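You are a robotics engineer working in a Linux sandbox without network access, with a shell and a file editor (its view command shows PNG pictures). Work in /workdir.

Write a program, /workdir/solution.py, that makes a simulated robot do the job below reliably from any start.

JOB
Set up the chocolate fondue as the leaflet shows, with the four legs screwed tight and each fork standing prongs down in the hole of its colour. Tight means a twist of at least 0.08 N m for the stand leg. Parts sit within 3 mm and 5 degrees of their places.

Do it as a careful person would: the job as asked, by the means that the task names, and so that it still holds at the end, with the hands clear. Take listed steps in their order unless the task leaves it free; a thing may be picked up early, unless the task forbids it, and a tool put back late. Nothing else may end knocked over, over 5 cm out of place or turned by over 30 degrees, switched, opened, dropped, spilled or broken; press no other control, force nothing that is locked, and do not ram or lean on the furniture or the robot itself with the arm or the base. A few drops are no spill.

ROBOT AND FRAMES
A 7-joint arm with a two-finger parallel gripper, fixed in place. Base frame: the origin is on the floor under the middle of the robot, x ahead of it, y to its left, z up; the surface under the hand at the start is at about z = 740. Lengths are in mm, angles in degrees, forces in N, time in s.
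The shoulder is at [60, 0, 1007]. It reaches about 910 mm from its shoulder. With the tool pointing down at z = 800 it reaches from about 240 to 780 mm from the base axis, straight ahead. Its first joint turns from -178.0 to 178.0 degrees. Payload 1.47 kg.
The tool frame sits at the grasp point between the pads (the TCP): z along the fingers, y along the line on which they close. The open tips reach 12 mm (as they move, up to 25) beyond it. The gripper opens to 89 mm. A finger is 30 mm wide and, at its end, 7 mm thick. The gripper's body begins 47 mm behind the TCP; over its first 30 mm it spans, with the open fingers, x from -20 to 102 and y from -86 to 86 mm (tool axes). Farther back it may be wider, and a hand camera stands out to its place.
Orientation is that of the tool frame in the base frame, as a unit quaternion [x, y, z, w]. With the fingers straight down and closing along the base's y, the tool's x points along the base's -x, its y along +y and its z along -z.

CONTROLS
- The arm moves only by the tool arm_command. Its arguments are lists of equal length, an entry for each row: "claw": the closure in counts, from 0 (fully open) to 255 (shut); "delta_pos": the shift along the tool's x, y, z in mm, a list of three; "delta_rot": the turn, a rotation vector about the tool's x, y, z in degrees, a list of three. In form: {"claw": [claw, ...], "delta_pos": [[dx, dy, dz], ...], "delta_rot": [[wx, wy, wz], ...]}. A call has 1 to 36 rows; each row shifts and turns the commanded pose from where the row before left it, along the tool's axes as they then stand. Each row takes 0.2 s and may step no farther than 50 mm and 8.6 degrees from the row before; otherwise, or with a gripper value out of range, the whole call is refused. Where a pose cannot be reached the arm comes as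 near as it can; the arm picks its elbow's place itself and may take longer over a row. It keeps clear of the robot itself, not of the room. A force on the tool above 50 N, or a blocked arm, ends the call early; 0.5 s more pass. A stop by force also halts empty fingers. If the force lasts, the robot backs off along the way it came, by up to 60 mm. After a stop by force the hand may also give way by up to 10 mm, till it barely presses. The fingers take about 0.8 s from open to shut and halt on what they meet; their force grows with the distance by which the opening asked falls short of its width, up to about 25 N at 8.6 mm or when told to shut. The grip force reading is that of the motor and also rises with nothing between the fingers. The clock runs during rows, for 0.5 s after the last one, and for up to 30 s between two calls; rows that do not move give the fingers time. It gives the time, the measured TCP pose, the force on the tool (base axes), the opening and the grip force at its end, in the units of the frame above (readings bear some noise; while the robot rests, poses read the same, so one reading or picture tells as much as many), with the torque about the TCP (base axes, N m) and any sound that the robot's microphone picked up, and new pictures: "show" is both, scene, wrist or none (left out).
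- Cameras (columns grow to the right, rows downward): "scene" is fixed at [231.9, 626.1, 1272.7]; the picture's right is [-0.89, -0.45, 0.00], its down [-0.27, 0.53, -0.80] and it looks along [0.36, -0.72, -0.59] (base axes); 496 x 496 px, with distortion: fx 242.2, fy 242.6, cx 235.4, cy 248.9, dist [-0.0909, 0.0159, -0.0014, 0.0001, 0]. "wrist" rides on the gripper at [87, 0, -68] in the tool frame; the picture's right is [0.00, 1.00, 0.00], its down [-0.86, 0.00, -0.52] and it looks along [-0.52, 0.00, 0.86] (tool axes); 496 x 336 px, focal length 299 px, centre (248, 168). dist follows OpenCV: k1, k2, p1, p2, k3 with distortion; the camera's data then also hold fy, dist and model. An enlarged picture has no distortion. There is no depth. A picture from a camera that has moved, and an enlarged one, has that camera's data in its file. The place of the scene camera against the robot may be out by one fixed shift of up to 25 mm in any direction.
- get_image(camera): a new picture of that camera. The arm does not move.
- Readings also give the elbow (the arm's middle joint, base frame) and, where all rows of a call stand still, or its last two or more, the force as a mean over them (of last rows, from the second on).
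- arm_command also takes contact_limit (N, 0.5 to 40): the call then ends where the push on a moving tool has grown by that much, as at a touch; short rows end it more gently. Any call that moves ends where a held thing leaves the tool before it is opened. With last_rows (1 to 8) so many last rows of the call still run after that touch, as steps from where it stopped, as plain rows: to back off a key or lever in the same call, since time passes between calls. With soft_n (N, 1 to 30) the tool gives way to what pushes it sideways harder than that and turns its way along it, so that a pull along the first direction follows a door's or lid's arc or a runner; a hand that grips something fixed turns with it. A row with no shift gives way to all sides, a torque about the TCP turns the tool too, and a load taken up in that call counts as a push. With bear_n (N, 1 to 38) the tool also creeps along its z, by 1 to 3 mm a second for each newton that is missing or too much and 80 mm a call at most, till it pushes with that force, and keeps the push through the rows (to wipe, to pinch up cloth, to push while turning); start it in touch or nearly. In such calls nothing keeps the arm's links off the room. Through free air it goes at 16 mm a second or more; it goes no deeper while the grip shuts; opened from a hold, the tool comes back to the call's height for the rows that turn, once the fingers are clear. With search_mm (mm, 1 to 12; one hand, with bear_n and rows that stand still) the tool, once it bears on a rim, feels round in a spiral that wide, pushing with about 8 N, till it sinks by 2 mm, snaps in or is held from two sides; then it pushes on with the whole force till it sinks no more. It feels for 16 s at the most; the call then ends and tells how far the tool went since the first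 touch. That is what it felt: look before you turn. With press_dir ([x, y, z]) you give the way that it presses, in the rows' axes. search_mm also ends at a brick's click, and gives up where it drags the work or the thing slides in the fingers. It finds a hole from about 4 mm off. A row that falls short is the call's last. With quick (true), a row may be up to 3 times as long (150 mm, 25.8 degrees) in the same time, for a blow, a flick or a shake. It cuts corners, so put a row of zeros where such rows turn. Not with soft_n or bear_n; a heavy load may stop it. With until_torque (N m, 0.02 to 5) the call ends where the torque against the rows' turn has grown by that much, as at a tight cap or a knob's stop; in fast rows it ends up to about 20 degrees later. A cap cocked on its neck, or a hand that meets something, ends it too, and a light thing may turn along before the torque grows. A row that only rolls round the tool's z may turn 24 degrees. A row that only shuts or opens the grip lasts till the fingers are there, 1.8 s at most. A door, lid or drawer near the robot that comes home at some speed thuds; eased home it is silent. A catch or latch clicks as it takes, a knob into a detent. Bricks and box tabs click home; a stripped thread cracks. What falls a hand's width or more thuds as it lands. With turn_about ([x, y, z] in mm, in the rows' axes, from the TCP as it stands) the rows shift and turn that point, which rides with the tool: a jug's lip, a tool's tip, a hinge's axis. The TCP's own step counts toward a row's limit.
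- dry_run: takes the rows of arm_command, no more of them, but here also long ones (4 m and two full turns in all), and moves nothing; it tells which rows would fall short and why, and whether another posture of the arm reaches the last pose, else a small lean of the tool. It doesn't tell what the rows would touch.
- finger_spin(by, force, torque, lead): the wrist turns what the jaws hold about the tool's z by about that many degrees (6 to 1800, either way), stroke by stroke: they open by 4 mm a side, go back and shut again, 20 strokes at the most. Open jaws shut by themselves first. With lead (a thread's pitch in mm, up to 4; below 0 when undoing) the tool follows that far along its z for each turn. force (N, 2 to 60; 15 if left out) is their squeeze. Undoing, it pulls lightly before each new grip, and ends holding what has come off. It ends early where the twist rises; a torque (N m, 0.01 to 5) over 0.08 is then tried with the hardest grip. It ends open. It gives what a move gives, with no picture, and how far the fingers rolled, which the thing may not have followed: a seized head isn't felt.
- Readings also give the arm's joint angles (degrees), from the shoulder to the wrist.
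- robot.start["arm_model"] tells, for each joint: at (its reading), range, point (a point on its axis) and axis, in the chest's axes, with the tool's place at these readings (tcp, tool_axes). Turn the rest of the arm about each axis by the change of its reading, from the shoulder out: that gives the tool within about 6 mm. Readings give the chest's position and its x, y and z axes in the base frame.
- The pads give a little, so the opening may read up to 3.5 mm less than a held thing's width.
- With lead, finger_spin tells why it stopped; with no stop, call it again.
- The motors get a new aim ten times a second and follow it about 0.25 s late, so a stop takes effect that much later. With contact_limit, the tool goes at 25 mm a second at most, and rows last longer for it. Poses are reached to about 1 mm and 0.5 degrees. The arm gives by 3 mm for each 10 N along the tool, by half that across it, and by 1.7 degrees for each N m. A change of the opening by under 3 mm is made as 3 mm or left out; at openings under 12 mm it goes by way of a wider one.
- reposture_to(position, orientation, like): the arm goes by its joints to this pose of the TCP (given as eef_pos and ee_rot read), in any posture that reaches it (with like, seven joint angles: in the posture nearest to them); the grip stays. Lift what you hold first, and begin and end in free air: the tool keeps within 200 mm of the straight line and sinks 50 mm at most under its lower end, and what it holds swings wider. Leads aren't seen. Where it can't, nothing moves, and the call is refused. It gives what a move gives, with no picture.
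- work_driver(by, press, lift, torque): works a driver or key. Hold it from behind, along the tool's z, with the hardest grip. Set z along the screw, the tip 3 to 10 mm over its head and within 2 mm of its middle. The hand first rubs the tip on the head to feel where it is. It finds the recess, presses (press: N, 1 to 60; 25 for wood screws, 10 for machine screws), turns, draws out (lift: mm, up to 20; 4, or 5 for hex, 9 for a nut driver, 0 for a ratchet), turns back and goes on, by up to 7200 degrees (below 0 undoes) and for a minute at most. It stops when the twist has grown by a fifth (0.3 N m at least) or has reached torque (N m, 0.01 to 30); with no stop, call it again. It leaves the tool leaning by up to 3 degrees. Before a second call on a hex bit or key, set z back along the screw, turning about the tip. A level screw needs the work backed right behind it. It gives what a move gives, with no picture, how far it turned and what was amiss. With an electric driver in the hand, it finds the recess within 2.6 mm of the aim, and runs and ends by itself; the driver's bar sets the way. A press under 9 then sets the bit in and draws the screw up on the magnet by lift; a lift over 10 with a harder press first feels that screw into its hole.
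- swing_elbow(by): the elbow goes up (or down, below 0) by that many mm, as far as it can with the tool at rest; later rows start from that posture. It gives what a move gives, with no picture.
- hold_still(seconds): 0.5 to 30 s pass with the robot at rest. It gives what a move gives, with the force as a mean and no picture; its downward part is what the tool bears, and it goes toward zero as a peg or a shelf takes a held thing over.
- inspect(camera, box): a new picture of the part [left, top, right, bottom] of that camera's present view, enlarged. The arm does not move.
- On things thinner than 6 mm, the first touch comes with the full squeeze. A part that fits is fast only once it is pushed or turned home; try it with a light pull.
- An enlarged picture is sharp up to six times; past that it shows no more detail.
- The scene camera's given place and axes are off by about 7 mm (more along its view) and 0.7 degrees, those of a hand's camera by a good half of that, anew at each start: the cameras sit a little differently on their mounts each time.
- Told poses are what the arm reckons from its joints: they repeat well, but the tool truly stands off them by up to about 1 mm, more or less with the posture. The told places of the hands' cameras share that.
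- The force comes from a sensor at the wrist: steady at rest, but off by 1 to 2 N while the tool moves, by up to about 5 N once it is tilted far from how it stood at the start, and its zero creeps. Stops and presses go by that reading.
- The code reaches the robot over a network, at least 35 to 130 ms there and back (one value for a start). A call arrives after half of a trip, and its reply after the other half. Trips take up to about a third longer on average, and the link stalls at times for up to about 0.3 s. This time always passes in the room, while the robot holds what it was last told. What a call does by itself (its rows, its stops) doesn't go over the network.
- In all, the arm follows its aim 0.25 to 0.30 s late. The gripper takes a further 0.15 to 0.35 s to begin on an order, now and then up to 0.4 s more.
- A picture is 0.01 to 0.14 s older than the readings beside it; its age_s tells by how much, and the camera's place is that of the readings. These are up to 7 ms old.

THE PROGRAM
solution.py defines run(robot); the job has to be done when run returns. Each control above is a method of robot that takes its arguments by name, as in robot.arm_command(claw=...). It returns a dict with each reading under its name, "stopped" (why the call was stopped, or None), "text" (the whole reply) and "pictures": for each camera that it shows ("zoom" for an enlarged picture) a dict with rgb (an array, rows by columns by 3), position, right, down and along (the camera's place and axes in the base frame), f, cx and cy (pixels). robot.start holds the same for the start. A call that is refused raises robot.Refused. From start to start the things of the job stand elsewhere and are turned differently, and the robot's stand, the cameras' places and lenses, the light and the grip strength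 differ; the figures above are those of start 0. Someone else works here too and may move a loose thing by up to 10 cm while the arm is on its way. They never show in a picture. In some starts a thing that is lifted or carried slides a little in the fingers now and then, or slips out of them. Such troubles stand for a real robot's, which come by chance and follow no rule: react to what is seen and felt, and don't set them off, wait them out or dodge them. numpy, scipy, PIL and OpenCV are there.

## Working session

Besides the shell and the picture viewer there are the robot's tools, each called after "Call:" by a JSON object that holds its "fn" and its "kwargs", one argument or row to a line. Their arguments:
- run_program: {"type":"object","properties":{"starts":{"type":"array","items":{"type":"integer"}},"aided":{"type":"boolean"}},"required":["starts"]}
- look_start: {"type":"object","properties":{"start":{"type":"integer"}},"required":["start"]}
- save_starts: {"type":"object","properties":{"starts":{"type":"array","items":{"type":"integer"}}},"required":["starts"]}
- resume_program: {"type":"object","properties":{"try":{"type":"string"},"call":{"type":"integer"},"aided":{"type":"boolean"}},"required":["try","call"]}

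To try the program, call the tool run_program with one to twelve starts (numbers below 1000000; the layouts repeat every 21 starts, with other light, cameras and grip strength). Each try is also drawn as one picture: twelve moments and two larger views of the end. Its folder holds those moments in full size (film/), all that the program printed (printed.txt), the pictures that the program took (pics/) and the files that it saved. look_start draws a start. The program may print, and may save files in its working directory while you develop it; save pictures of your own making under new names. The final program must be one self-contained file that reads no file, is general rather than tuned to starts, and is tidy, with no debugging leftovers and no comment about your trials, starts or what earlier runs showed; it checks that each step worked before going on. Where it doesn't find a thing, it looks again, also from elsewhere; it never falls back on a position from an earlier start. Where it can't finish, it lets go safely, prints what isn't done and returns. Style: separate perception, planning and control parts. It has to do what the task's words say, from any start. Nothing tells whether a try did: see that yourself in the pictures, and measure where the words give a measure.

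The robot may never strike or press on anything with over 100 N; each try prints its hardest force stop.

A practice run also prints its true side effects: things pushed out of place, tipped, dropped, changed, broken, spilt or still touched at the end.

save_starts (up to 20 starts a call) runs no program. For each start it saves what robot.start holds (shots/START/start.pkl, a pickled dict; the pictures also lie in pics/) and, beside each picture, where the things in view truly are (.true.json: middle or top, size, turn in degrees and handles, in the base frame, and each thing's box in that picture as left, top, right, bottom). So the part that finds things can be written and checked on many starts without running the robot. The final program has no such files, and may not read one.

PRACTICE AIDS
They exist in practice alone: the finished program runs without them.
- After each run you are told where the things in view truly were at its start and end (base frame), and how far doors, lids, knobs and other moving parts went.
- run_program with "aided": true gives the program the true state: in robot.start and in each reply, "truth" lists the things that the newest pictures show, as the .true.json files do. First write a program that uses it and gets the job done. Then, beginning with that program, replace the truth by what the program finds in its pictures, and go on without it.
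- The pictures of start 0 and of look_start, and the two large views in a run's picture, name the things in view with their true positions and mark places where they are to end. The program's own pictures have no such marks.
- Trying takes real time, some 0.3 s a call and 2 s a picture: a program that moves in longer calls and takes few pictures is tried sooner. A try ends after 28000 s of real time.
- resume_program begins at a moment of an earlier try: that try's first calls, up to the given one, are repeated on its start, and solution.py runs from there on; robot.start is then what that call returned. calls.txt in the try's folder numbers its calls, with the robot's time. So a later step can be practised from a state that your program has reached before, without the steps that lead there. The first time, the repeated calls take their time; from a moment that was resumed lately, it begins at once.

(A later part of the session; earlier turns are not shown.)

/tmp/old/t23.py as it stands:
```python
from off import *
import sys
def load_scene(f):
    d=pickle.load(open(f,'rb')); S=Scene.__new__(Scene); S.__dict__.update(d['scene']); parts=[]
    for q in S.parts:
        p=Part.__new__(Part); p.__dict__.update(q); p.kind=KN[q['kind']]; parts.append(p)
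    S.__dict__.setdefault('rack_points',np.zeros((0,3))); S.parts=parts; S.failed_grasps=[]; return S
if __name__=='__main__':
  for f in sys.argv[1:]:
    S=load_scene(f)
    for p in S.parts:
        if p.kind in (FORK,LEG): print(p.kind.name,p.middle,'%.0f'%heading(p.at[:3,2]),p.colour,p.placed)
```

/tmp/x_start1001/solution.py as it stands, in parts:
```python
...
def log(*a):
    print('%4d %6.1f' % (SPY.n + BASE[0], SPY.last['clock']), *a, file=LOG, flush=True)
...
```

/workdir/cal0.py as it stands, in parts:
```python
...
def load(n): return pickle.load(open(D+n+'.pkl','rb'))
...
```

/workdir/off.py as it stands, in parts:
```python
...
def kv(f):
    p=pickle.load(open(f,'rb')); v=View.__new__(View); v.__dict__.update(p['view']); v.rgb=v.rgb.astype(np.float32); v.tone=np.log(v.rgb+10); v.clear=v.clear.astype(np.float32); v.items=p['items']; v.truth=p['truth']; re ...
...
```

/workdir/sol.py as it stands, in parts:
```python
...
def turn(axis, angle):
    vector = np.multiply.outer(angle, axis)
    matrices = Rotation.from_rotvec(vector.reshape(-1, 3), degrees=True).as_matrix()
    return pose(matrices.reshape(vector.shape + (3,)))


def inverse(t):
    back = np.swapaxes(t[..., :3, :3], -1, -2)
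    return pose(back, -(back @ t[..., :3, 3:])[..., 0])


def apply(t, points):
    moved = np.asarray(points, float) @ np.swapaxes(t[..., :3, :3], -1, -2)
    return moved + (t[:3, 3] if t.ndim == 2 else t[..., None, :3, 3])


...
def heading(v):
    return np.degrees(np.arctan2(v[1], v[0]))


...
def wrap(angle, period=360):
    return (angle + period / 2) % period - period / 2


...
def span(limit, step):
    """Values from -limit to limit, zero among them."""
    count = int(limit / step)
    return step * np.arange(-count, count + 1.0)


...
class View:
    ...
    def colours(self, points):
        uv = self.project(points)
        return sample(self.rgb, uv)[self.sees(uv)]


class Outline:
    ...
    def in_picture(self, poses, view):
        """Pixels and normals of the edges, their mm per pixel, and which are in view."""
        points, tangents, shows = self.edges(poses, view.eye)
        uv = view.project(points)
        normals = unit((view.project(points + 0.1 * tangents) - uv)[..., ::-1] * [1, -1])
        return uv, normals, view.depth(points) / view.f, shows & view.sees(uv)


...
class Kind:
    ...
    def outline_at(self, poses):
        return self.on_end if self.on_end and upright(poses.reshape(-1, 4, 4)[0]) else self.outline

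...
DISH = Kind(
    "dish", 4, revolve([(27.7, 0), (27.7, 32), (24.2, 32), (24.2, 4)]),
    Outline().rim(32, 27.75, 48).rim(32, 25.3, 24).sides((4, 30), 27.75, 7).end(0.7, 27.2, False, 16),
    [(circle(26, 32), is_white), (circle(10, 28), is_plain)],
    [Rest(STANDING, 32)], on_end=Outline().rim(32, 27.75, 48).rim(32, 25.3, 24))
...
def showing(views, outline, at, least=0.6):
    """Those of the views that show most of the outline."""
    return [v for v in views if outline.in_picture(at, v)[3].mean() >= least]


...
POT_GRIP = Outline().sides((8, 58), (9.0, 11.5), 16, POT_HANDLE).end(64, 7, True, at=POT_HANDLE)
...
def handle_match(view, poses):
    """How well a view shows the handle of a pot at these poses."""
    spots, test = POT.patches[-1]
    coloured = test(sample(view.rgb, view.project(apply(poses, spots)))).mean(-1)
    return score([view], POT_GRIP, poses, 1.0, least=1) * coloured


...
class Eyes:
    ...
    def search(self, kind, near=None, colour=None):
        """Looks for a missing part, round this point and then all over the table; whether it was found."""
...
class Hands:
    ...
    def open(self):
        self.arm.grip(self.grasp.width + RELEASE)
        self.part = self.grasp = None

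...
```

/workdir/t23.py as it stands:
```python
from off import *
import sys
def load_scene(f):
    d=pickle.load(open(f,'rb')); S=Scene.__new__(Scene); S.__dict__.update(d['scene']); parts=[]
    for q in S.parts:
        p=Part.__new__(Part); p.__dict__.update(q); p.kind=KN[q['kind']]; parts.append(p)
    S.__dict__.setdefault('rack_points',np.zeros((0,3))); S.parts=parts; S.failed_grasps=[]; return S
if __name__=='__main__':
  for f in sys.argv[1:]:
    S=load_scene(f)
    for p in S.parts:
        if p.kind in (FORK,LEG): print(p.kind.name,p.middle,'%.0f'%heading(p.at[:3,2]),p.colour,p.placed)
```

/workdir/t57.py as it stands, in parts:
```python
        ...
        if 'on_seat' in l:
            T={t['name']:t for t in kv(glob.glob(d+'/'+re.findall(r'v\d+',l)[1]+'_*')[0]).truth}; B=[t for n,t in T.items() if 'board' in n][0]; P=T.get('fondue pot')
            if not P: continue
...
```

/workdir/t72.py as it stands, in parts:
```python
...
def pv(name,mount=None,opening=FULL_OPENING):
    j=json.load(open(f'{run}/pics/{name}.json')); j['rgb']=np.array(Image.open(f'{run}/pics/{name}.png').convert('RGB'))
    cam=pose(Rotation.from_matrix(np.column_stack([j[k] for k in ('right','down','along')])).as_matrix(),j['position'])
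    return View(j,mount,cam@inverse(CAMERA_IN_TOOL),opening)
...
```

View /workdir/v/a.png

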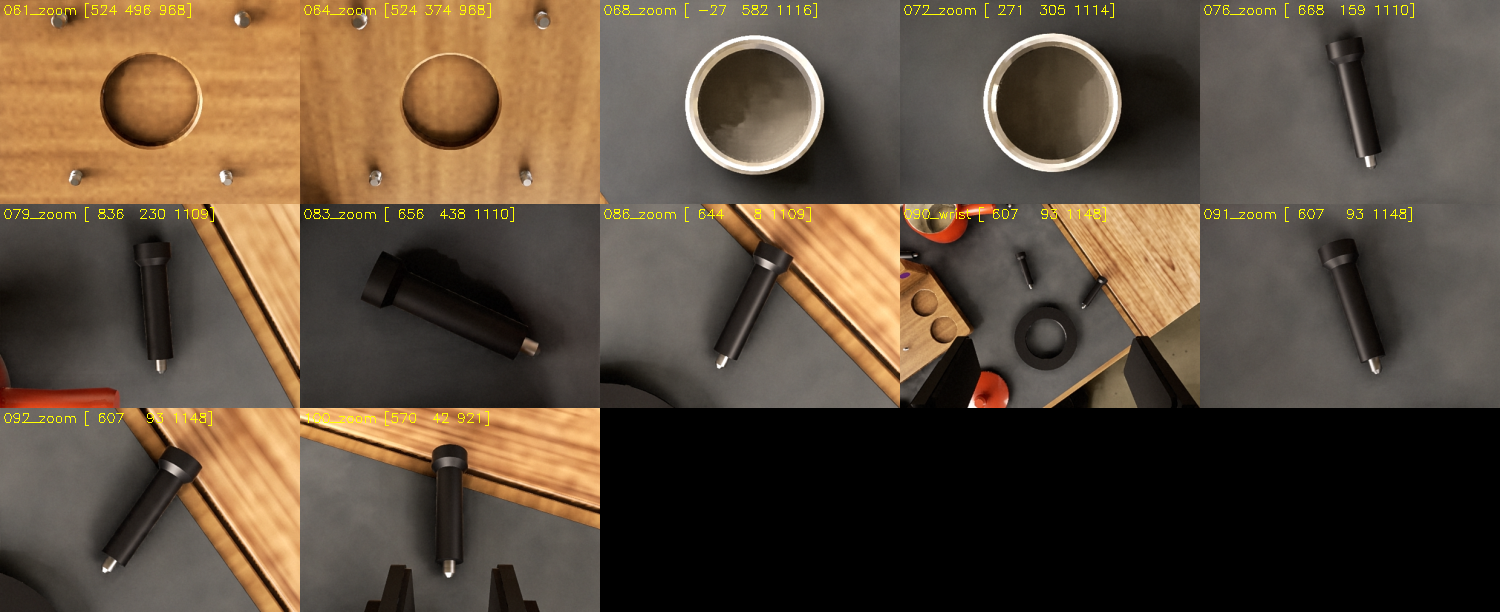

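```bash
cd /workdir; grep -h "^ *[0-9]* *[0-9.]* board \[" runs/0[12]*/log.txt | grep -v "\[\]$" | sed 's/.*mount//' | cut -c1-120 | head; cat > t74.py <<'EOF'
from t72 import *
import t72, collections
R=collections.defaultdict(list)
for d in sorted(glob.glob('runs/02[0-8]_*')+glob.glob('runs/01[6-9]_*')):
    st=sorted(glob.glob(d+'/s*.state'),key=lambda f:int(f.split('/s')[-1][:-6]))
    if not st or int(st[0].split('/s')[-1][:-6])>110 or not os.path.exists(d+'/pics/000_scene.png'): continue
    try: S=load_scene(st[0]); m=pickle.load(open(st[0],'rb'))['mount']
    except Exception: continue
    if any(p.placed for p in S.parts): continue
    t72.run=d
    names=[os.path.basename(f)[:-4] for f in sorted(glob.glob(d+'/pics/0[0-6]?_wrist.png'))][2:]
    V=[pv(n,m) for n in names]
    for p in S.parts:
        k=p.kind
        vs=showing(V,k.outline_at(p.at),p.at,.9)
        if not vs: continue
        v=min(vs,key=lambda v:np.linalg.norm((v.eye-p.middle)[:2]))
        R[k.name].append([t(v.colours(apply(p.at,q))).mean() if len(v.colours(apply(p.at,q))) else 1 for q,t in k.patches]+[*np.median(v.colours(apply(p.at,k.patches[1 if k is DISH else 0][0])),axis=0)])
for k,v in R.items():
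    v=np.array(v); print(k,len(v)); 
    for i in range(v.shape[1]-3): print('    ',i,np.sort(v[:,i])[:12])
    if k=='dish':
        c=v[:,-3:]; r=(np.ptp(c,axis=1)-10)/c.max(1); print(np.sort(r)[::-1][:20])
EOF
time python3 t74.py
```

```text
 [-1.7  0.7  4.1  0.4  0.  -0.1] [('leg', 1)] [[37.0, 118.0, 55.0], [223.0, 189.0, 42.0], [190.0, 43.0, 41.0], [24.0, 56
 [-1.4 -3.9 -3.3  0.3  0.1 -0.2] [('leg', 1)]
 [-1.9  0.6  4.1  0.4  0.  -0.2] [('leg', 1)]
 [-2.7 -0.7 -2.   0.1  0.2 -0.5] [('leg', 1)]
 [ 0.8 -4.2 11.   0.1 -0.3  0.1] [('fork', 1), ('leg', 1)]
 [ 0.4 -2.4  5.4  0.2 -0.9  0.1] [('leg', 1)]
pot 94
     0 [0.61 0.61 0.62 0.67 0.67 0.67 0.67 0.67 0.69 0.72 0.72 0.72]
     1 [1. 1. 1. 1. 1. 1. 1. 1. 1. 1. 1. 1.]
     2 [0.5  0.5  0.5  0.5  0.5  0.55 0.55 0.55 0.55 0.6  0.6  0.6 ]
lid 83
     0 [0.67 0.67 0.72 0.72 0.72 0.72 0.72 0.72 0.72 0.78 0.78 0.78]
     1 [0.89 0.89 0.94 1.   1.   1.   1.   1.   1.   1.   1.   1.  ]
ring 94
     0 [1. 1. 1. 1. 1. 1. 1. 1. 1. 1. 1. 1.]
dish 376
     0 [0.72 0.78 0.94 1.   1.   1.   1.   1.   1.   1.   1.   1.  ]
     1 [0.28 0.61 0.61 0.61 0.67 0.67 0.72 0.72 0.72 0.83 0.83 0.83]
[0.26 0.25 0.24 0.24 0.24 0.24 0.23 0.23 0.23 0.23 0.22 0.22 0.22 0.22 0.22 0.22 0.22 0.22 0.22 0.21]
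tea light holder 81
     0 [0.78 0.83 0.83 0.83 0.83 0.83 0.83 0.83 0.83 0.83 0.83 0.83]
     1 [1. 1. 1. 1. 1. 1. 1. 1. 1. 1. 1. 1.]
tea light 94
     0 [1. 1. 1. 1. 1. 1. 1. 1. 1. 1. 1. 1.]
     1 [1. 1. 1. 1. 1. 1. 1. 1. 1. 1. 1. 1.]
fork 554
     0 [0.   0.5  0.56 0.62 0.66 0.72 0.78 0.78 0.81 0.81 0.81 0.81]
     1 [0.  0.5 0.5 0.5 0.5 0.5 0.5 0.5 0.5 0.5 0.5 0.5]
     2 [0.   0.5  0.5  0.5  0.5  0.5  0.75 0.75 0.75 0.75 0.75 0.75]
     3 [0.94 0.94 0.96 0.96 0.96 0.96 0.96 0.96 0.96 0.96 0.96 0.96]
leg 372
     0 [0.53 0.53 0.59 0.59 0.59 0.59 0.59 0.59 0.59 0.59 0.59 0.62]
real	0m18.071s
user	0m14.507s
sys	0m0.578s
```

```bash
cd /workdir; cat > t75.py <<'EOF'
from t23 import *
import re
def potyaw(v):
    T=[t for t in v.truth if t['name'].endswith('fondue pot') or t['name']=='fondue pot']
    return T[0]['yaw']+90+180 if T else None
for d in sorted(glob.glob('runs/02[0-8]_*')+glob.glob('runs/01[6-9]_*')):
    if not os.path.exists(d+'/log.txt'): continue
    L=open(d+'/log.txt').read().split('\n'); plan=''
    for l in L:
        if ' plan ' in l: plan=l
        if ' plan pot' in plan and ' in_hand' in l and 'END' in plan:
            f='%s/%s_held.pkl'%(d,re.findall(r'v\d+',l)[0]); D=pickle.load(open(f,'rb')); v=kv(f); at=D['items'][1][1]
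            T=[t for t in D['truth'] if t['name'].endswith('ue pot')] if D['truth'] else []
            ln=re.search(r'ln(\d+)',plan).group(1); plan=''
            if not T: continue
            err=wrap(T[0]['yaw']-90-heading(at[:3,0]))
            spins=span(12,.25); poses=at@turn(Z,spins)
            seen=POT_GRIP.in_picture(at,v)[3].mean(); m=handle_match(v,poses)
            print(d[5:],ln,'true err %.1f'%err,'seen %.2f est %.1f m %.2f'%(seen,spins[np.argmax(m)],m.max()),'handle dir %.0f'%heading((inverse(v.tool)@at)[:3,0]), f.split('/')[-1][:4])
EOF
time python3 t75.py
```

```text
018_start105 90 true err -0.7 seen 0.00 est -12.0 m 0.00 handle dir 105 v122
021_start108 90 true err -2.1 seen 0.00 est -12.0 m 0.00 handle dir -165 v131
021_start109 82 true err 3.1 seen 0.00 est -12.0 m 0.00 handle dir 90 v238
021_start109 90 true err 12.6 seen 0.00 est -12.0 m 0.00 handle dir -180 v253
021_start109 90 true err -0.6 seen 0.00 est -12.0 m 0.00 handle dir 165 v264
021_start113 90 true err -0.8 seen 0.18 est -12.0 m -0.00 handle dir 135 v090
021_start115 82 true err 2.9 seen 0.10 est -2.2 m 0.00 handle dir 119 v104
021_start116 90 true err 0.7 seen 0.21 est -10.0 m 0.00 handle dir 120 v096
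021_start118 90 true err -0.6 seen 0.00 est -12.0 m 0.00 handle dir 90 v103
021_start119 90 true err -0.6 seen 0.15 est -11.8 m 0.00 handle dir 120 v109
021_start120 90 true err -1.7 seen 0.00 est -12.0 m 0.00 handle dir 75 v113
025_start123 90 true err 0.0 seen 0.00 est -12.0 m 0.00 handle dir 165 v117
025_start124 90 true err -0.9 seen 0.10 est -12.0 m 0.00 handle dir 120 v092
025_start152 90 true err 1.4 seen 0.00 est -12.0 m 0.00 handle dir 75 v116
025_start153 90 true err -1.3 seen 0.00 est -12.0 m 0.00 handle dir 165 v102
025_start154 90 true err 0.1 seen 0.03 est 10.5 m 0.00 handle dir -135 v115
025_start3004 90 true err 1.3 seen 0.13 est -12.0 m -0.00 handle dir -105 v070
025_start3004 90 true err -16.8 seen 0.21 est -12.0 m -0.00 handle dir -134 v078
028_start156 82 true err 5.1 seen 0.03 est -12.0 m 0.00 handle dir 150 v122
028_start156 90 true err -0.6 seen 0.00 est -12.0 m 0.00 handle dir 180 v137
028_start157 82 true err 5.0 seen 0.21 est 12.0 m 0.00 handle dir 135 v117
028_start157 90 true err 1.4 seen 0.00 est -12.0 m 0.00 handle dir -180 v133
028_start158 90 true err 0.4 seen 0.00 est -12.0 m 0.00 handle dir 180 v090
028_start159 90 true err 1.0 seen 0.10 est -12.0 m 0.00 handle dir 120 v128
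028_start160 90 true err 2.5 seen 0.00 est -12.0 m 0.00 handle dir 75 v105
028_start161 90 true err -0.6 seen 0.00 est -12.0 m 0.00 handle dir 90 v100
028_start162 90 true err 0.7 seen 0.00 est -12.0 m 0.00 handle dir 180 v119
028_start163 65 true err -5.0 seen 0.00 est -12.0 m 0.00 handle dir -90 v134
028_start163 90 true err 0.8 seen 0.00 est -12.0 m 0.00 handle dir 165 v146
028_start164 90 true err -0.0 seen 0.00 est -12.0 m 0.00 handle dir 75 v101
028_start165 90 true err -1.1 seen 0.00 est -12.0 m 0.00 handle dir -165 v134
028_start166 90 true err -0.6 seen 0.18 est -2.2 m 0.00 handle dir 120 v095
028_start167 90 true err 0.0 seen 0.00 est -12.0 m 0.00 handle dir 90 v096
real	0m1.441s
user	0m1.428s
sys	0m0.105s
```

```bash
cd /workdir; for f in runs/01[6-9]_*/log.txt runs/02[0-8]_*/log.txt; do awk -v f=$f '/ board \[/{exit} / measure /{print f, $0}' $f; done | sed 's#runs/##; s#/log.txt##; s/  */ /g' | awk '{ok=($0~/ ok /); match($0,/L-?[0-9.]+/); L=substr($0,RSTART+1,RLENGTH-1); print (ok?"ok":"NO"), L, $0}' | sort -k1,1 -k2,2n | cut -c1-110 > /tmp/conf.txt; grep -c . /tmp/conf.txt; grep "^NO" /tmp/conf.txt | tail -12; grep "^ok" /tmp/conf.txt | head -14; grep "^ok" /tmp/conf.txt | grep -v "measure leg" | head -12
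```

```text
417
NO 0.14 020_start106 78 162.5 measure leg NO 0.13 L0.14 [696.7 389.8 749.6] moved [0. 0. 0.] 0.0 v008
NO 0.16 020_start106 58 116.5 measure fork NO 0.17 L0.16 [914.8 104.9 764. ] moved [0. 0. 0.] 0.0 v002
NO 0.17 020_start106 55 109.6 measure fork NO 0.18 L0.17 [383.9 487.7 764. ] moved [0. 0. 0.] 0.0 v001
NO  017_start0 60 121.4 measure leg NO 0.02 [696.2 379.3 749.6] moved [0. 0. 0.] 0.0 v003
NO  017_start0 66 132.9 measure leg NO 0.02 [697. 412.3 749.6] moved [0. 0. 0.] 0.0 v005
NO  017_start0 69 136.1 measure leg NO -0.03 [747.1 380.4 779.8] moved [0. 0. 0.] 0.0 v006
NO  017_start0 72 139.3 measure leg NO 0.08 [664.9 394.5 749.6] moved [0. 0. 0.] 0.0 v007
NO  018_start110 64 134.1 measure leg NO -0.01 [675.9 341. 749.6] moved [0. 0. 0.] 0.0 v004
NO  018_start110 67 137.2 measure leg NO -0.01 [679.3 297.1 749.6] moved [0. 0. 0.] 0.0 v005
NO  018_start110 70 142.2 measure leg NO 0.04 [477. 599.5 749.6] moved [0. 0. 0.] 0.0 v006
NO  018_start110 73 146.0 measure leg NO -0.01 [338.7 693.7 749.6] moved [0. 0. 0.] 0.0 v007
NO  018_start110 76 153.7 measure leg NO 0.02 [499.8 -3. 749.6] moved [0. 0. 0.] 0.0 v008
ok 0.20 028_start164 61 122.5 measure leg ok 0.34 L0.20 [ 456.3 -446.5 749.6] moved [-66. -42.3 0. ] 173.1 v00
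ok 0.31 021_start115 61 126.0 measure leg ok 0.46 L0.31 [649.4 469.6 749.6] moved [-2.5 -0.4 0. ] -1.8 v003
ok 0.31 027_start2021 66 137.9 measure leg ok 0.46 L0.31 [678.8 382.7 749.6] moved [ 0.5 -4.4 0. ] -0.8 v004
ok 0.33 025_start152 64 134.4 measure leg ok 0.45 L0.33 [678.7 382.4 749.6] moved [ 0.4 -1.2 0. ] -0.2 v004
ok 0.34 022_start134 66 143.8 measure leg ok 0.40 L0.34 [462. 601.9 749.6] moved [-25.2 20.4 0. ] -2.2 v004
ok 0.35 022_start131 68 146.2 measure leg ok 0.49 L0.35 [679.4 383.3 749.6] moved [-0.6 1.4 0. ] 2.7 v004
ok 0.35 027_start2020 65 140.7 measure leg ok 0.48 L0.35 [661.6 449.7 749.6] moved [ 1. -0.8 0. ] -0.6 v003
ok 0.36 026_start2004 61 130.8 measure leg ok 0.49 L0.36 [574.9 222.9 749.6] moved [0.5 0.5 0. ] 1.0 v003
ok 0.38 024_start151 60 128.2 measure leg ok 0.52 L0.38 [642.3 9.5 749.6] moved [-2.7 1.8 0. ] 3.1 v002
ok 0.38 028_start165 58 126.3 measure leg ok 0.47 L0.38 [ 763.9 -268.5 749.6] moved [-0.5 1.7 0. ] -2.1 v001
ok 0.40 026_start2007 67 134.0 measure leg ok 0.50 L0.40 [ 786.3 -136.1 749.6] moved [-1.3 -1.8 0. ] 0.4 v004
ok 0.41 023_start138 57 119.3 measure leg ok 0.39 L0.41 [ 785.6 -137.5 749.6] moved [-2. 0.3 0. ] 0.5 v002
ok 0.41 024_start138 57 119.3 measure leg ok 0.42 L0.41 [ 785.7 -137.8 749.6] moved [-0.9 -2.1 0. ] -1.0 v002
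ok 0.41 025_start1001 66 137.7 measure leg ok 0.51 L0.41 [704.9 422.7 749.6] moved [-0.6 -0.2 0. ] -1.1 v004
ok 0.52 028_start160 56 99.0 measure ring ok 0.44 L0.52 [ 511.4 -289.5 746.8] moved [ 0.6 -0.5 0. ] 0.0 v001
ok 0.54 025_start3005 54 119.9 measure fork ok 0.62 L0.54 [630.3 431.4 764. ] moved [-0.5 -0.7 0. ] 0.3 v001
ok 0.58 022_start135 55 121.4 measure fork ok 0.59 L0.58 [287. 597.3 764. ] moved [-2.7 -2.2 0. ] 0.3 v001
ok 0.59 021_start109 55 100.0 measure ring ok 0.59 L0.59 [593.9 116.9 746.8] moved [ 0.3 -0.6 0. ] 0.0 v001
ok 0.71 021_start109 58 126.5 measure fork ok 0.62 L0.71 [239.6 684.8 764. ] moved [ 0.2 -1.6 0. ] -0.2 v002
ok 0.72 022_start130 59 122.8 measure fork ok 0.65 L0.72 [239. 685.1 764. ] moved [ 0.3 -1.1 0. ] 0.3 v001
ok  016_start2 153 268.6 measure fork ok 0.59 [630.8 429. 764. ] moved [0.4 0. 0. ] 0.0 v002
ok  016_start2 157 277.1 measure fork ok 0.61 [642.9 315.5 764. ] moved [-0.2 0. 0. ] 0.1 v003
ok  018_start105 52 103.5 measure fork ok 0.61 [653.6 196.1 764. ] moved [ 3.9 -2.2 0. ] 0.4 v001
```

```bash
cd /workdir && wc -l src/*.py && cmp solution.py final_v1.py && echo same && cat src/22_parts.py
```

```text
   142 src/00_base.py
    59 src/10_dims.py
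   299 src/20_vision.py
   405 src/22_parts.py
   310 src/25_board.py
   168 src/27_strays.py
   102 src/30_kin.py
   257 src/35_plan.py
   292 src/37_grasp.py
   126 src/38_seats.py
   132 src/40_arm.py
   258 src/45_eyes.py
   230 src/50_hands.py
   145 src/60_job.py
  2925 total
same


# ======================================================================================
# Perception: what the parts look like
# ======================================================================================


def revolve(profile, at=np.eye(4), pitch=3.5):
    """Points on the surface swept by a line of (radius, height) pairs turning about z."""
    points = []
    for (r0, z0), (r1, z1) in zip(profile, profile[1:]):
        for share in np.linspace(0, 1, int(np.hypot(r1 - r0, z1 - z0) / pitch) + 2):
            radius, count = r0 + share * (r1 - r0), int(2 * np.pi * max(r0, r1) / pitch) + 4
            points.append(radius * direction(np.arange(count) * 360 / count) + Z * (z0 + share * (z1 - z0)))
    return apply(at, np.vstack(points))


def circle(radius, height):
    return radius * direction(np.arange(0, 360, 20.0)) + Z * height


def strip(heights, offsets=(0,)):
    """Points along a rod's axis, and to either side of it as it lies."""
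    height, offset = grid(heights, offsets)
    return np.outer(height, Z) + np.outer(offset, Y)


def is_orange(rgb):
    red, green, blue = np.moveaxis(rgb, -1, 0)
    return (red > 1.5 * green + 3) & (red > 1.8 * blue + 3)


def is_yellowish(rgb):
    red, green, blue = np.moveaxis(rgb, -1, 0)
    return (green > 1.25 * blue + 5) & (red > 0.95 * green) & (red < 1.9 * green)


def is_plain(rgb):
    return np.ptp(rgb, axis=-1) < 0.25 * rgb.max(-1) + 10


def is_white(rgb):
    return is_plain(rgb) & (rgb.mean(-1) > 110)


def is_dark(rgb):
    return is_plain(rgb) & (rgb.mean(-1) < 120)


def is_vivid(rgb):
    return np.ptp(rgb, axis=-1) > 0.35 * rgb.max(-1) + 10


def is_dyed(rgb):
    return is_vivid(rgb) | (rgb.min(-1) > 115)


def is_bare(rgb):
    """Whether it may be the table or the board."""
    red, green, blue = np.moveaxis(rgb, -1, 0)
    return ~is_vivid(rgb) | (red > green) & (green > 0.58 * red) & (blue > 0.43 * green)


def is_not(test):
    return lambda rgb: ~test(rgb)


@dataclass
class Rest:
    """A way in which a part can rest, and how to scan for it."""

    pose: np.ndarray
    height: float           # of its clearest edges
    yaws: tuple = (0,)
    cue: Outline = None     # what to scan for, if not the part's outline and patches
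    patches: list = None


@dataclass(eq=False)
class Kind:
    """What parts of one kind have in common."""

    name: str
    count: int
    surface: np.ndarray     # points on it
    outline: Outline
    patches: list           # (points on it, test of their colour)
    rests: list
    bright: tuple = None    # points on it that stand out against other points on or beside it
    sure: float = 0.5       # the likeness in a wide view that needs no closer look
    on_end: Outline = None  # its outline when it stands upright, if that differs

    def __post_init__(self):
        self.box = np.array([self.surface.min(0), self.surface.max(0)])
        self.middle = self.box.mean(0)

    def outline_at(self, poses):
        return self.on_end if self.on_end and upright(poses.reshape(-1, 4, 4)[0]) else self.outline

    @property
    def is_rod(self):
        return self in (LEG, FORK)


def lying(height, slope):
    """The pose of a rod that lies along x with its origin at this height."""
    return shift(z=TABLE + height) @ turn(Y, 90 - slope)


STANDING = shift(z=TABLE)
ANY_TURN = np.arange(0, 360, 5.0)
POT_HANDLE = shift(52, 0, 44) @ turn(Y, 85)
HANDLE_PATCH = [(strip(np.arange(104, 168, 4), (-2.5, 2.5)), is_dyed)]
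HANDLE_CUE = Outline().sides((102, 168), 6.0, 16)
IN_RACK = lying(FORK_REST_HEIGHT, 0)

LEG = Kind(
    "leg", 4, revolve([(11.2, 0), (11.2, 9), (8, 13.4), (8, 70), (3.3, 70), (3.3, 79.5)]),
    Outline().sides((1.5, 8), 11.25, 5).sides((9.7, 12.7), (10.7, 8.35), 3).sides((16, 68), 7.82, 10)
    .sides((71.5, 76.5), 3.35, 4).end(79.4, 2.3, True, 5).end(0, 11.25, False, 9).end(70.2, 7.82, True, 9),
    [(strip(np.arange(3, 68, 4), (-3, 3)), is_dark)],
    [Rest(lying(11.7, -3), 10, ANY_TURN),
     Rest(STANDING, 5, cue=Outline().rim(5, 11.5), patches=[(circle(9, 5), is_dark)])],
    bright=(strip([72.5, 74.5, 76.5], (-1.8, 0, 1.8)), strip([50, 56, 62, 66], (-4, 0, 4))), sure=1.0,
    on_end=Outline().sides((1.5, 8), 11.25, 3).sides((16, 68), 7.82, 10).end(0, 11.25, False, 7).end(9, 11.25, False, 9)
    .rim(70.2, 7.82, 24).rim(77.9, 3.35, 12).rim(79.5, 1.8, 8))
HOLDER = Kind(
    "tea light holder", 1, revolve([(23.5, 0), (23.5, 15.6), (19.5, 15.6)]),
    Outline().rim(15.6, 23.47).rim(15.6, 20.7).sides((2, 14), 23.5, 2).end(0, 23.3, False),
    [(circle(21.5, 16), is_yellowish), (circle(8, 12), is_yellowish)],
    [Rest(STANDING, 16)])
TEA_LIGHT = Kind(
    "tea light", 1, revolve([(19.2, 0), (19.2, 18), (0, 18)]),
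    Outline().rim(18, 19.2, 48).sides((2, 16), 19.2, 5).end(0, 19, False, 12),
    [(circle(12, 16), is_white), (circle(5, 16), is_white)],
    [Rest(STANDING, 18)], on_end=Outline().rim(18, 19.2, 48))
RING = Kind(
    "ring", 1, np.vstack([revolve([(68, 9.5), (68, 13.5), (44, 13.5)]), revolve([(56, 0), (57, 0)])]),
    Outline().rim(13.7, 68.2, 72).rim(12.9, 43.25, 48),
    [(circle(56, 13.5), is_dark)],
    [Rest(STANDING, 13.5)])
POT = Kind(
    "pot", 1, np.vstack([revolve([(38, 0), (53, 18), (52.4, 62), (48.8, 62), (48.8, 20), (35, 5)]),
                         revolve([(9, 0), (11, 62), (0, 66)], POT_HANDLE)]),
    Outline().rim(61.2, 52.35, 48).rim(61.2, 48.85, 48).sides((8, 58), (9.0, 11.5), 16, POT_HANDLE),
    [(circle(50.6, 62), is_not(is_plain)), (circle(25, 55), is_not(is_orange)),
     (apply(POT_HANDLE, strip(np.arange(10, 60, 5), (-4, 4))), is_orange)],
    [Rest(STANDING, 62, cue=Outline().rim(62, 52.4, 48).rim(62, 48.85, 48),
          patches=[(circle(25, 55), is_not(is_orange))])])
LID = Kind(
    "lid", 1, revolve([(47, 0), (53.3, 7), (53.3, 9), (8, 20), (13.1, 28), (13.1, 36), (9, 40), (0, 40)]),
    Outline().rim(7.4, 53.35, 72).rim(40.1, 9.05, 18).end(28, 13.1, False, 9, angles=(0, 180)),
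    [(circle(40, 12), is_orange), (circle(25, 16), is_orange)],
    [Rest(STANDING, 7)])
DISH = Kind(
    "dish", 4, revolve([(27.7, 0), (27.7, 32), (24.2, 32), (24.2, 4)]),
    Outline().rim(32, 27.75, 48).rim(32, 25.3, 24).sides((4, 30), 27.75, 7).end(0.7, 27.2, False, 16),
    [(circle(26, 32), is_white), (circle(10, 28), is_plain)],
    [Rest(STANDING, 32)], on_end=Outline().rim(32, 27.75, 48).rim(32, 25.3, 24))
FORK = Kind(
    "fork", 6, revolve([(3.5, 0), (3.5, 20), (2, 25), (2, 100), (6, 100), (6, 170)]),
    Outline().sides((105, 160), 6.0, 16).sides((28, 96), 1.6, 10).sides((3, 17), 3.3, 4)
    .end(99.7, 4.6, False, 7).end(169.3, 3.6, True, 7).sides((163, 168), (5.7, 4.0), 3),
    HANDLE_PATCH + [(strip([103, 105], (-2.5, 2.5)), is_dyed), (strip([165, 167], (-2, 2)), is_dyed),
                    (strip(np.arange(25, 96, 4), (-5, 0, 5)), is_bare)],
    [Rest(IN_RACK, FORK_REST_HEIGHT, ANY_TURN[:36], HANDLE_CUE, HANDLE_PATCH),
     Rest(lying(6, 0), 6, ANY_TURN[:36], HANDLE_CUE, HANDLE_PATCH)],
    bright=(strip(np.arange(104, 150, 5), (-3, 3)), strip(np.arange(104, 150, 5), (-11, 11))), sure=0.45,
    on_end=Outline().sides((105, 160), 6.0, 16).sides((68, 96), 1.6, 6).end(99.7, 4.6, False, 7)
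    .end(169.3, 3.6, True, 7).sides((163, 168), (5.7, 4.0), 3))
KINDS = [POT, LID, RING, DISH, HOLDER, TEA_LIGHT, FORK, LEG]


def merit(views, kind, poses, blur):
    """The score of a part's outline at these poses, marked down where its colours are wrong."""
    result = score(views, kind.outline_at(poses), poses, blur)
    in_hole = kind is FORK and kind.outline_at(poses) is FORK.on_end
    for points, test in HANDLE_PATCH if in_hole else kind.patches:
        pixels = [v.project(apply(poses, points)) for v in views]
        seen = [v.sees(uv) for v, uv in zip(views, pixels)]
        right = sum((test(sample(v.rgb, uv)) & s).sum(-1) for v, uv, s in zip(views, pixels, seen))
        result = result * np.clip((right + 0.5) / (0.7 * sum(s.sum(-1) for s in seen) + 0.5), 0.1, 1)
    if kind.bright and not in_hole:
        light, dark = (np.mean([sample(v.tone, v.project(apply(poses, points))) for v in views], axis=0)
                       for points in kind.bright)
        hidden = ~np.any([v.sees(v.project(apply(poses, kind.bright[0]))) for v in views], axis=0)
        contrast = light - dark.mean(-2, keepdims=True)
        contrast = np.maximum(contrast.max(-1), (np.ptp(contrast, axis=-1) - 0.2) * (kind is FORK))
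        result = result * np.where(hidden, 0.75, np.clip(0.3 + 1.2 * contrast, 0.3, 1)).mean(-1)
    return result


def surest(finds):
    """(likeness, thing) pairs in falling order."""
    return sorted(finds, key=lambda pair: -pair[0])


def showing(views, outline, at, least=0.6):
    """Those of the views that show most of the outline."""
    return [v for v in views if outline.in_picture(at, v)[3].mean() >= least]


def likeness(views, kind, at, blur=0.8):
    """How sure it is, from 0 to 1, that the views show a part of this kind at this pose."""
    views = showing(views, kind.outline_at(at), at)
    return float(merit(views, kind, at, blur)) if views else 0.0


def upright(at):
    return at[2, 2] > 0.9


def pivot_of(kind, at):
    """The middle of what a part is best known by."""
    return np.zeros(3) if upright(at) else 135 * Z if kind is FORK else kind.middle


def first_guess(views, kind, start):
    """The pose near a scan's hit that also tells which way the part points."""
    if not upright(start):
        along, yaws = (span(21, 3), span(10, 5)) if kind is LEG else (span(36, 3), span(2, 2))
        poses = around(start, along, span(3, 3), np.r_[yaws, yaws + 180], pivot_of(kind, start))
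    elif kind is POT:
        poses = around(start, [0], [0], np.arange(0, 360, 1.5))
    else:
        poses = around(start, span(3, 1.5), span(3, 1.5))
    return poses[np.argmax(merit(views, kind, poses, 1.5))]


def nearby(kind, start, limit, step):
    """Poses within limit of start in which a part can rest: shifted and turned on its support only."""
    turns = not upright(start) or kind is POT
    return around(start, span(limit + step * turns, step), span(limit, step), span(turns * (step + limit / 2), step),
                  pivot_of(kind, start))


def settle(views, kind, start, limit):
    """The pose of a part that rests within limit of start."""
    poses = nearby(kind, start, limit, 1.5)
    at = poses[np.argmax(merit(views, kind, poses, 1.2))]
    return best_of(views, kind.outline_at(at), nearby(kind, at, 1, 0.5), 0.5)


def pinpoint(views, kind, start, limit):
    """The same to a fraction of a pixel, by the outline alone, and how well that matches."""
    outline, poses = kind.outline_at(start), nearby(kind, start, limit, 1.5)
    best = poses[np.argsort(-score(views, outline, poses, 1.2))[:4]]
    at = best_of(views, outline, np.concatenate([nearby(kind, t, 1, 0.5) for t in best]), 0.6)
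    fine = fit(views, outline, at, [0.5, 0.5, 0, 0, 0, 0.5 * (not upright(at) or kind is POT)], reaches=(0.8, 0.6))
    matches = score(views, outline, np.array([at, fine]), 0.6)
    return (fine, matches[1]) if matches[1] > matches[0] - 0.03 else (at, matches[0])


def measured(view, kind, start, limit):
    """The same from one close view. A rod that lies may be farther off along its axis, or the other way round."""
    at, match = pinpoint([view], kind, start, limit)
    for yaw, trust in ((0, 1.0), (180, 0.7)) if kind.is_rod and not upright(start) else ():
        poses = around(start, span(30, 2), span(limit, 1.5), yaw + span(9, 3), pivot_of(kind, start))
        other, better = pinpoint([view], kind, best_of([view], kind.outline, poses), 3)
        if trust * better > match:
            at, match = other, better
    return at, match


def vouched(views, kind, at):
    """The mean likeness of a part in all views that show it: they agree only at its true height."""
    sure = [likeness([v], kind, settle([v], kind, at, 1.5)) for v in showing(views, kind.outline, at, 0.7)]
    return sum(sure) / (len(sure) + 0.2)


def colour_of(view, kind, at):
    colours = view.colours(apply(at, kind.patches[0][0]))
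    return np.median(colours, axis=0) if len(colours) else np.zeros(3)


def socket_outline():
    """The four sockets under the ring, as far as they show from a low angle."""
    outline = Outline()
    for x, y in STUDS:
        outline.sides((0.7, 8), 7.5, 6, shift(x, y)).end(0, 7.5, False, 13, shift(x, y), (10, 170))
    return outline


SOCKETS = socket_outline()
RING_FROM_LOW = (Outline().rim(13.6, 68.1, 72).rim(13.2, 43.8, 48)
                 .end(9.3, 68.1, False, 24, angles=(20, 160)).sides((10, 13), 68.2, 3))
RING_TURNS = np.arange(0, 90, 0.5)


def socket_matches(view, at):
    """How well a view from a low angle shows the sockets of the ring at this pose, for each of the ring's turns."""
    def shifted(start, limit):
        across = pose(view.camera[:3, :3], at[:3, 3])
        return across @ shift(*grid(span(limit, 0.5), span(limit, 0.5))) @ inverse(across) @ start

    def radius_of_sight(height):
        share = (at[2, 3] + height - points[..., 2:]) / (view.eye[2] - points[..., 2:])
        return np.linalg.norm((points + (view.eye - points) * share - at[:3, 3])[..., :2], axis=-1)

    at = best_of([view], RING_FROM_LOW, shifted(at, 5), 0.7)
    poses = shifted(at, 0.5)[:, None] @ turn(Z, RING_TURNS)
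    uv, normals, scale, seen = SOCKETS.in_picture(poses, view)
    points = SOCKETS.edges(poses, view.eye)[0]
    radii = radius_of_sight(9), radius_of_sight(13.5)
    seen &= (np.minimum(*radii) > 69) | (np.maximum(*radii) < 42.5)
    values = dot(sample(view.field(0.6 / np.median(scale)), uv), doubled(normals))
    return np.max(np.sum(values * seen, -1) / np.maximum(seen.sum(-1), 20), axis=0)


def best_turn(matches):
    """The ring's turn that matches best, and by how much it beats all quite different ones."""
    best = RING_TURNS[np.argmax(matches)]
    return best, matches.max() - matches[np.abs(wrap(RING_TURNS - best, 90)) > 8].max()


def as_gripped(view, kind, at):
    """The pose of a part that the fingers have closed on, and which still rests on its support."""
    outline, poses = kind.outline_at(at), around(at, span(3, 0.75), span(3, 0.75))
    near = poses[np.argmax(score([view], outline, poses, 1.0, least=0.3) * (1 - 0.03 * distance(poses, at)))]
    return fit([view], outline, near, [1, 1, 0, 0, 0, 0.5 * (not upright(at))], reaches=(1.5, 1, 0.7))


def in_hand(view, kind, at):
    """The pose of a held part that was at this one, and may have slid or swung between the pads since.

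    Its distance from the camera shows only faintly, so it is taken to have crept straight down
    unless the picture clearly says otherwise.
    """
    def match(poses, blur):
        return score([view], outline, poses, blur, least=0.3)

    def best(downs, acrosses, swings, spread):
        down, across, swing = grid(downs, acrosses, swings)
        poses = pads @ shift(down, across) @ turn(Z, swing) @ inverse(pads) @ at
        doubt = 0.006 * np.abs(down) + 0.02 * np.abs(across) + 0.008 * np.abs(swing)
        return fit([view], outline, poses[np.argmax(match(poses, 1.2) * (1 - doubt))], spread, pads, (2, 1.5, 1, 0.7))

    pads = frame(view.tool[:3, 1], -Z, apply(view.tool, 15 * Z))
    outline, sag = kind.outline_at(at), {LEG: 0.3, POT: 1.0}.get(kind, 0)
    crept = best(np.arange(-1, 4.1, 1), [0], [0], [1, 0, 1, 0, sag, 0])
    slid = best(np.arange(-6, 18.1, 1.5), span(9, 1.5), span(16, 2), [1, 0.1, 0.5, 0, sag, 1])
    return slid if match(slid, 0.8) > 1.2 * match(crept, 0.8) + 0.05 else crept


HANDLE_TOP = Outline().rim(170, 4.09, 32).sides((150, 164), 6.09, 10)
HANDLE_FOOT = Outline().end(98.8, 3.9, False, 9, angles=(40, 140))


def fork_in_hand(top, foot, at):
    """The same for a fork, from enlarged views of the ends of its handle.

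    Its swing shows in the oval of the top; a slight one is beyond what the views can tell.
    """
    def poses(moves):
        return sight @ shift(*moves[:3]) @ turn(Z, moves[3]) @ inverse(sight) @ at

    def slides(found):
        return apply(inverse(at) @ found, gripped)[..., 0, :] - gripped

    def matches(moves, blur, share):
        found = poses(moves)
        doubt = np.abs(slides(found)) @ [0.012, 0.012, 0.003] + 0.004 * np.abs(moves[3])
        return (score([top], HANDLE_TOP, found, blur, least=1)
                + share * score([foot], HANDLE_FOOT, found, 0.7, least=1) - doubt)

    end, gripped = apply(at, 170 * Z), np.outer([apply(inverse(at) @ top.tool, 15 * Z)[2]], Z)
    sight = frame(top.tool[:3, 1], end - top.eye, end)
    moves = np.array(grid(span(16, 4), span(16, 0.8), span(1.6, 0.8), span(16, 4)))
    strides = np.array(grid(span(1.6, 1.6), span(0.3, 0.3), span(0.3, 0.3), span(1.6, 1.6)))
    match = matches(moves, 0.45, 0)
    for count, size, blur in ((60, 1, 0.35), (40, 1, 0.3), (20, 0.6, 0.25), (10, 0.35, 0.15), (10, 0.2, 0.15)):
        tries = moves[:, np.argsort(-match)[:count], None] + size * strides[:, None]
        match = matches(tries.reshape(4, -1), blur, 0.5).reshape(count, -1)
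        moves, match = tries[:, np.arange(count), match.argmax(1)], match.max(1)
    near = poses(moves[:, np.argmax(match)])
    found = fit([top], HANDLE_TOP, near, [1.5, 1, 1, 0.5, 0.5, 1.5], sight, (0.4, 0.3, 0.25))
    *across, along = (inverse(at) @ found)[:3, 3]
    return found if np.hypot(*across) > 5.5 else at @ shift(z=along * (abs(along) > 3))


HOLDER_RIMS = Outline().rim(15.6, 23.47).rim(14.35, 19.7)
POT_MOUTH = Outline().rim(61.2, 52.35, 96).rim(61.2, 48.85, 96)


def under_lid(view, at):
    """The pose of the pot, by the part of its mouth that shows beside the lid above it."""
    poses = around(at, span(3, 0.5), span(3, 0.5))
    near = poses[np.argmax(score([view], POT_MOUTH, poses, 1.0, least=0.1) * (1 - 0.03 * distance(poses, at)))]
    found = fit([view], POT_MOUTH, near, [1, 1, 0, 0, 0, 0], reaches=(1.5, 1, 0.7))
    return found if score([view], POT_MOUTH, found, 0.8, least=0.25) > 0.4 else at


def on_seat(views, kind, at):
    """The pose of a part that was put down at this one, which it may have missed, and how sure that is."""
    if kind is FORK:
        x, y, z = grid(span(6, 0.5), span(6, 0.5), span(6, 2))
        outline, poses, spread = FORK.on_end, at @ shift(z=z) @ turn(X, x) @ turn(Y, y), [0.3, 0.3, 1, 1, 1, 0]
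    else:
        outline = HOLDER_RIMS if kind is HOLDER else kind.outline_at(at)
        poses, spread = shift(*grid(span(5, 1), span(5, 1), np.arange(-1, 8.1))) @ at, [1, 1, 1, 1, 1, kind is POT]
    found = best_of(views, outline, poses, 1.0)
    if kind is POT:
        found = best_of(views, outline, found @ turn(Z, span(30, 0.5)), 1.0)
    found = fit(views, outline, found, spread, reaches=(2, 1.2, 0.8))
    return found, float(score(views, outline, found, 0.8))
```

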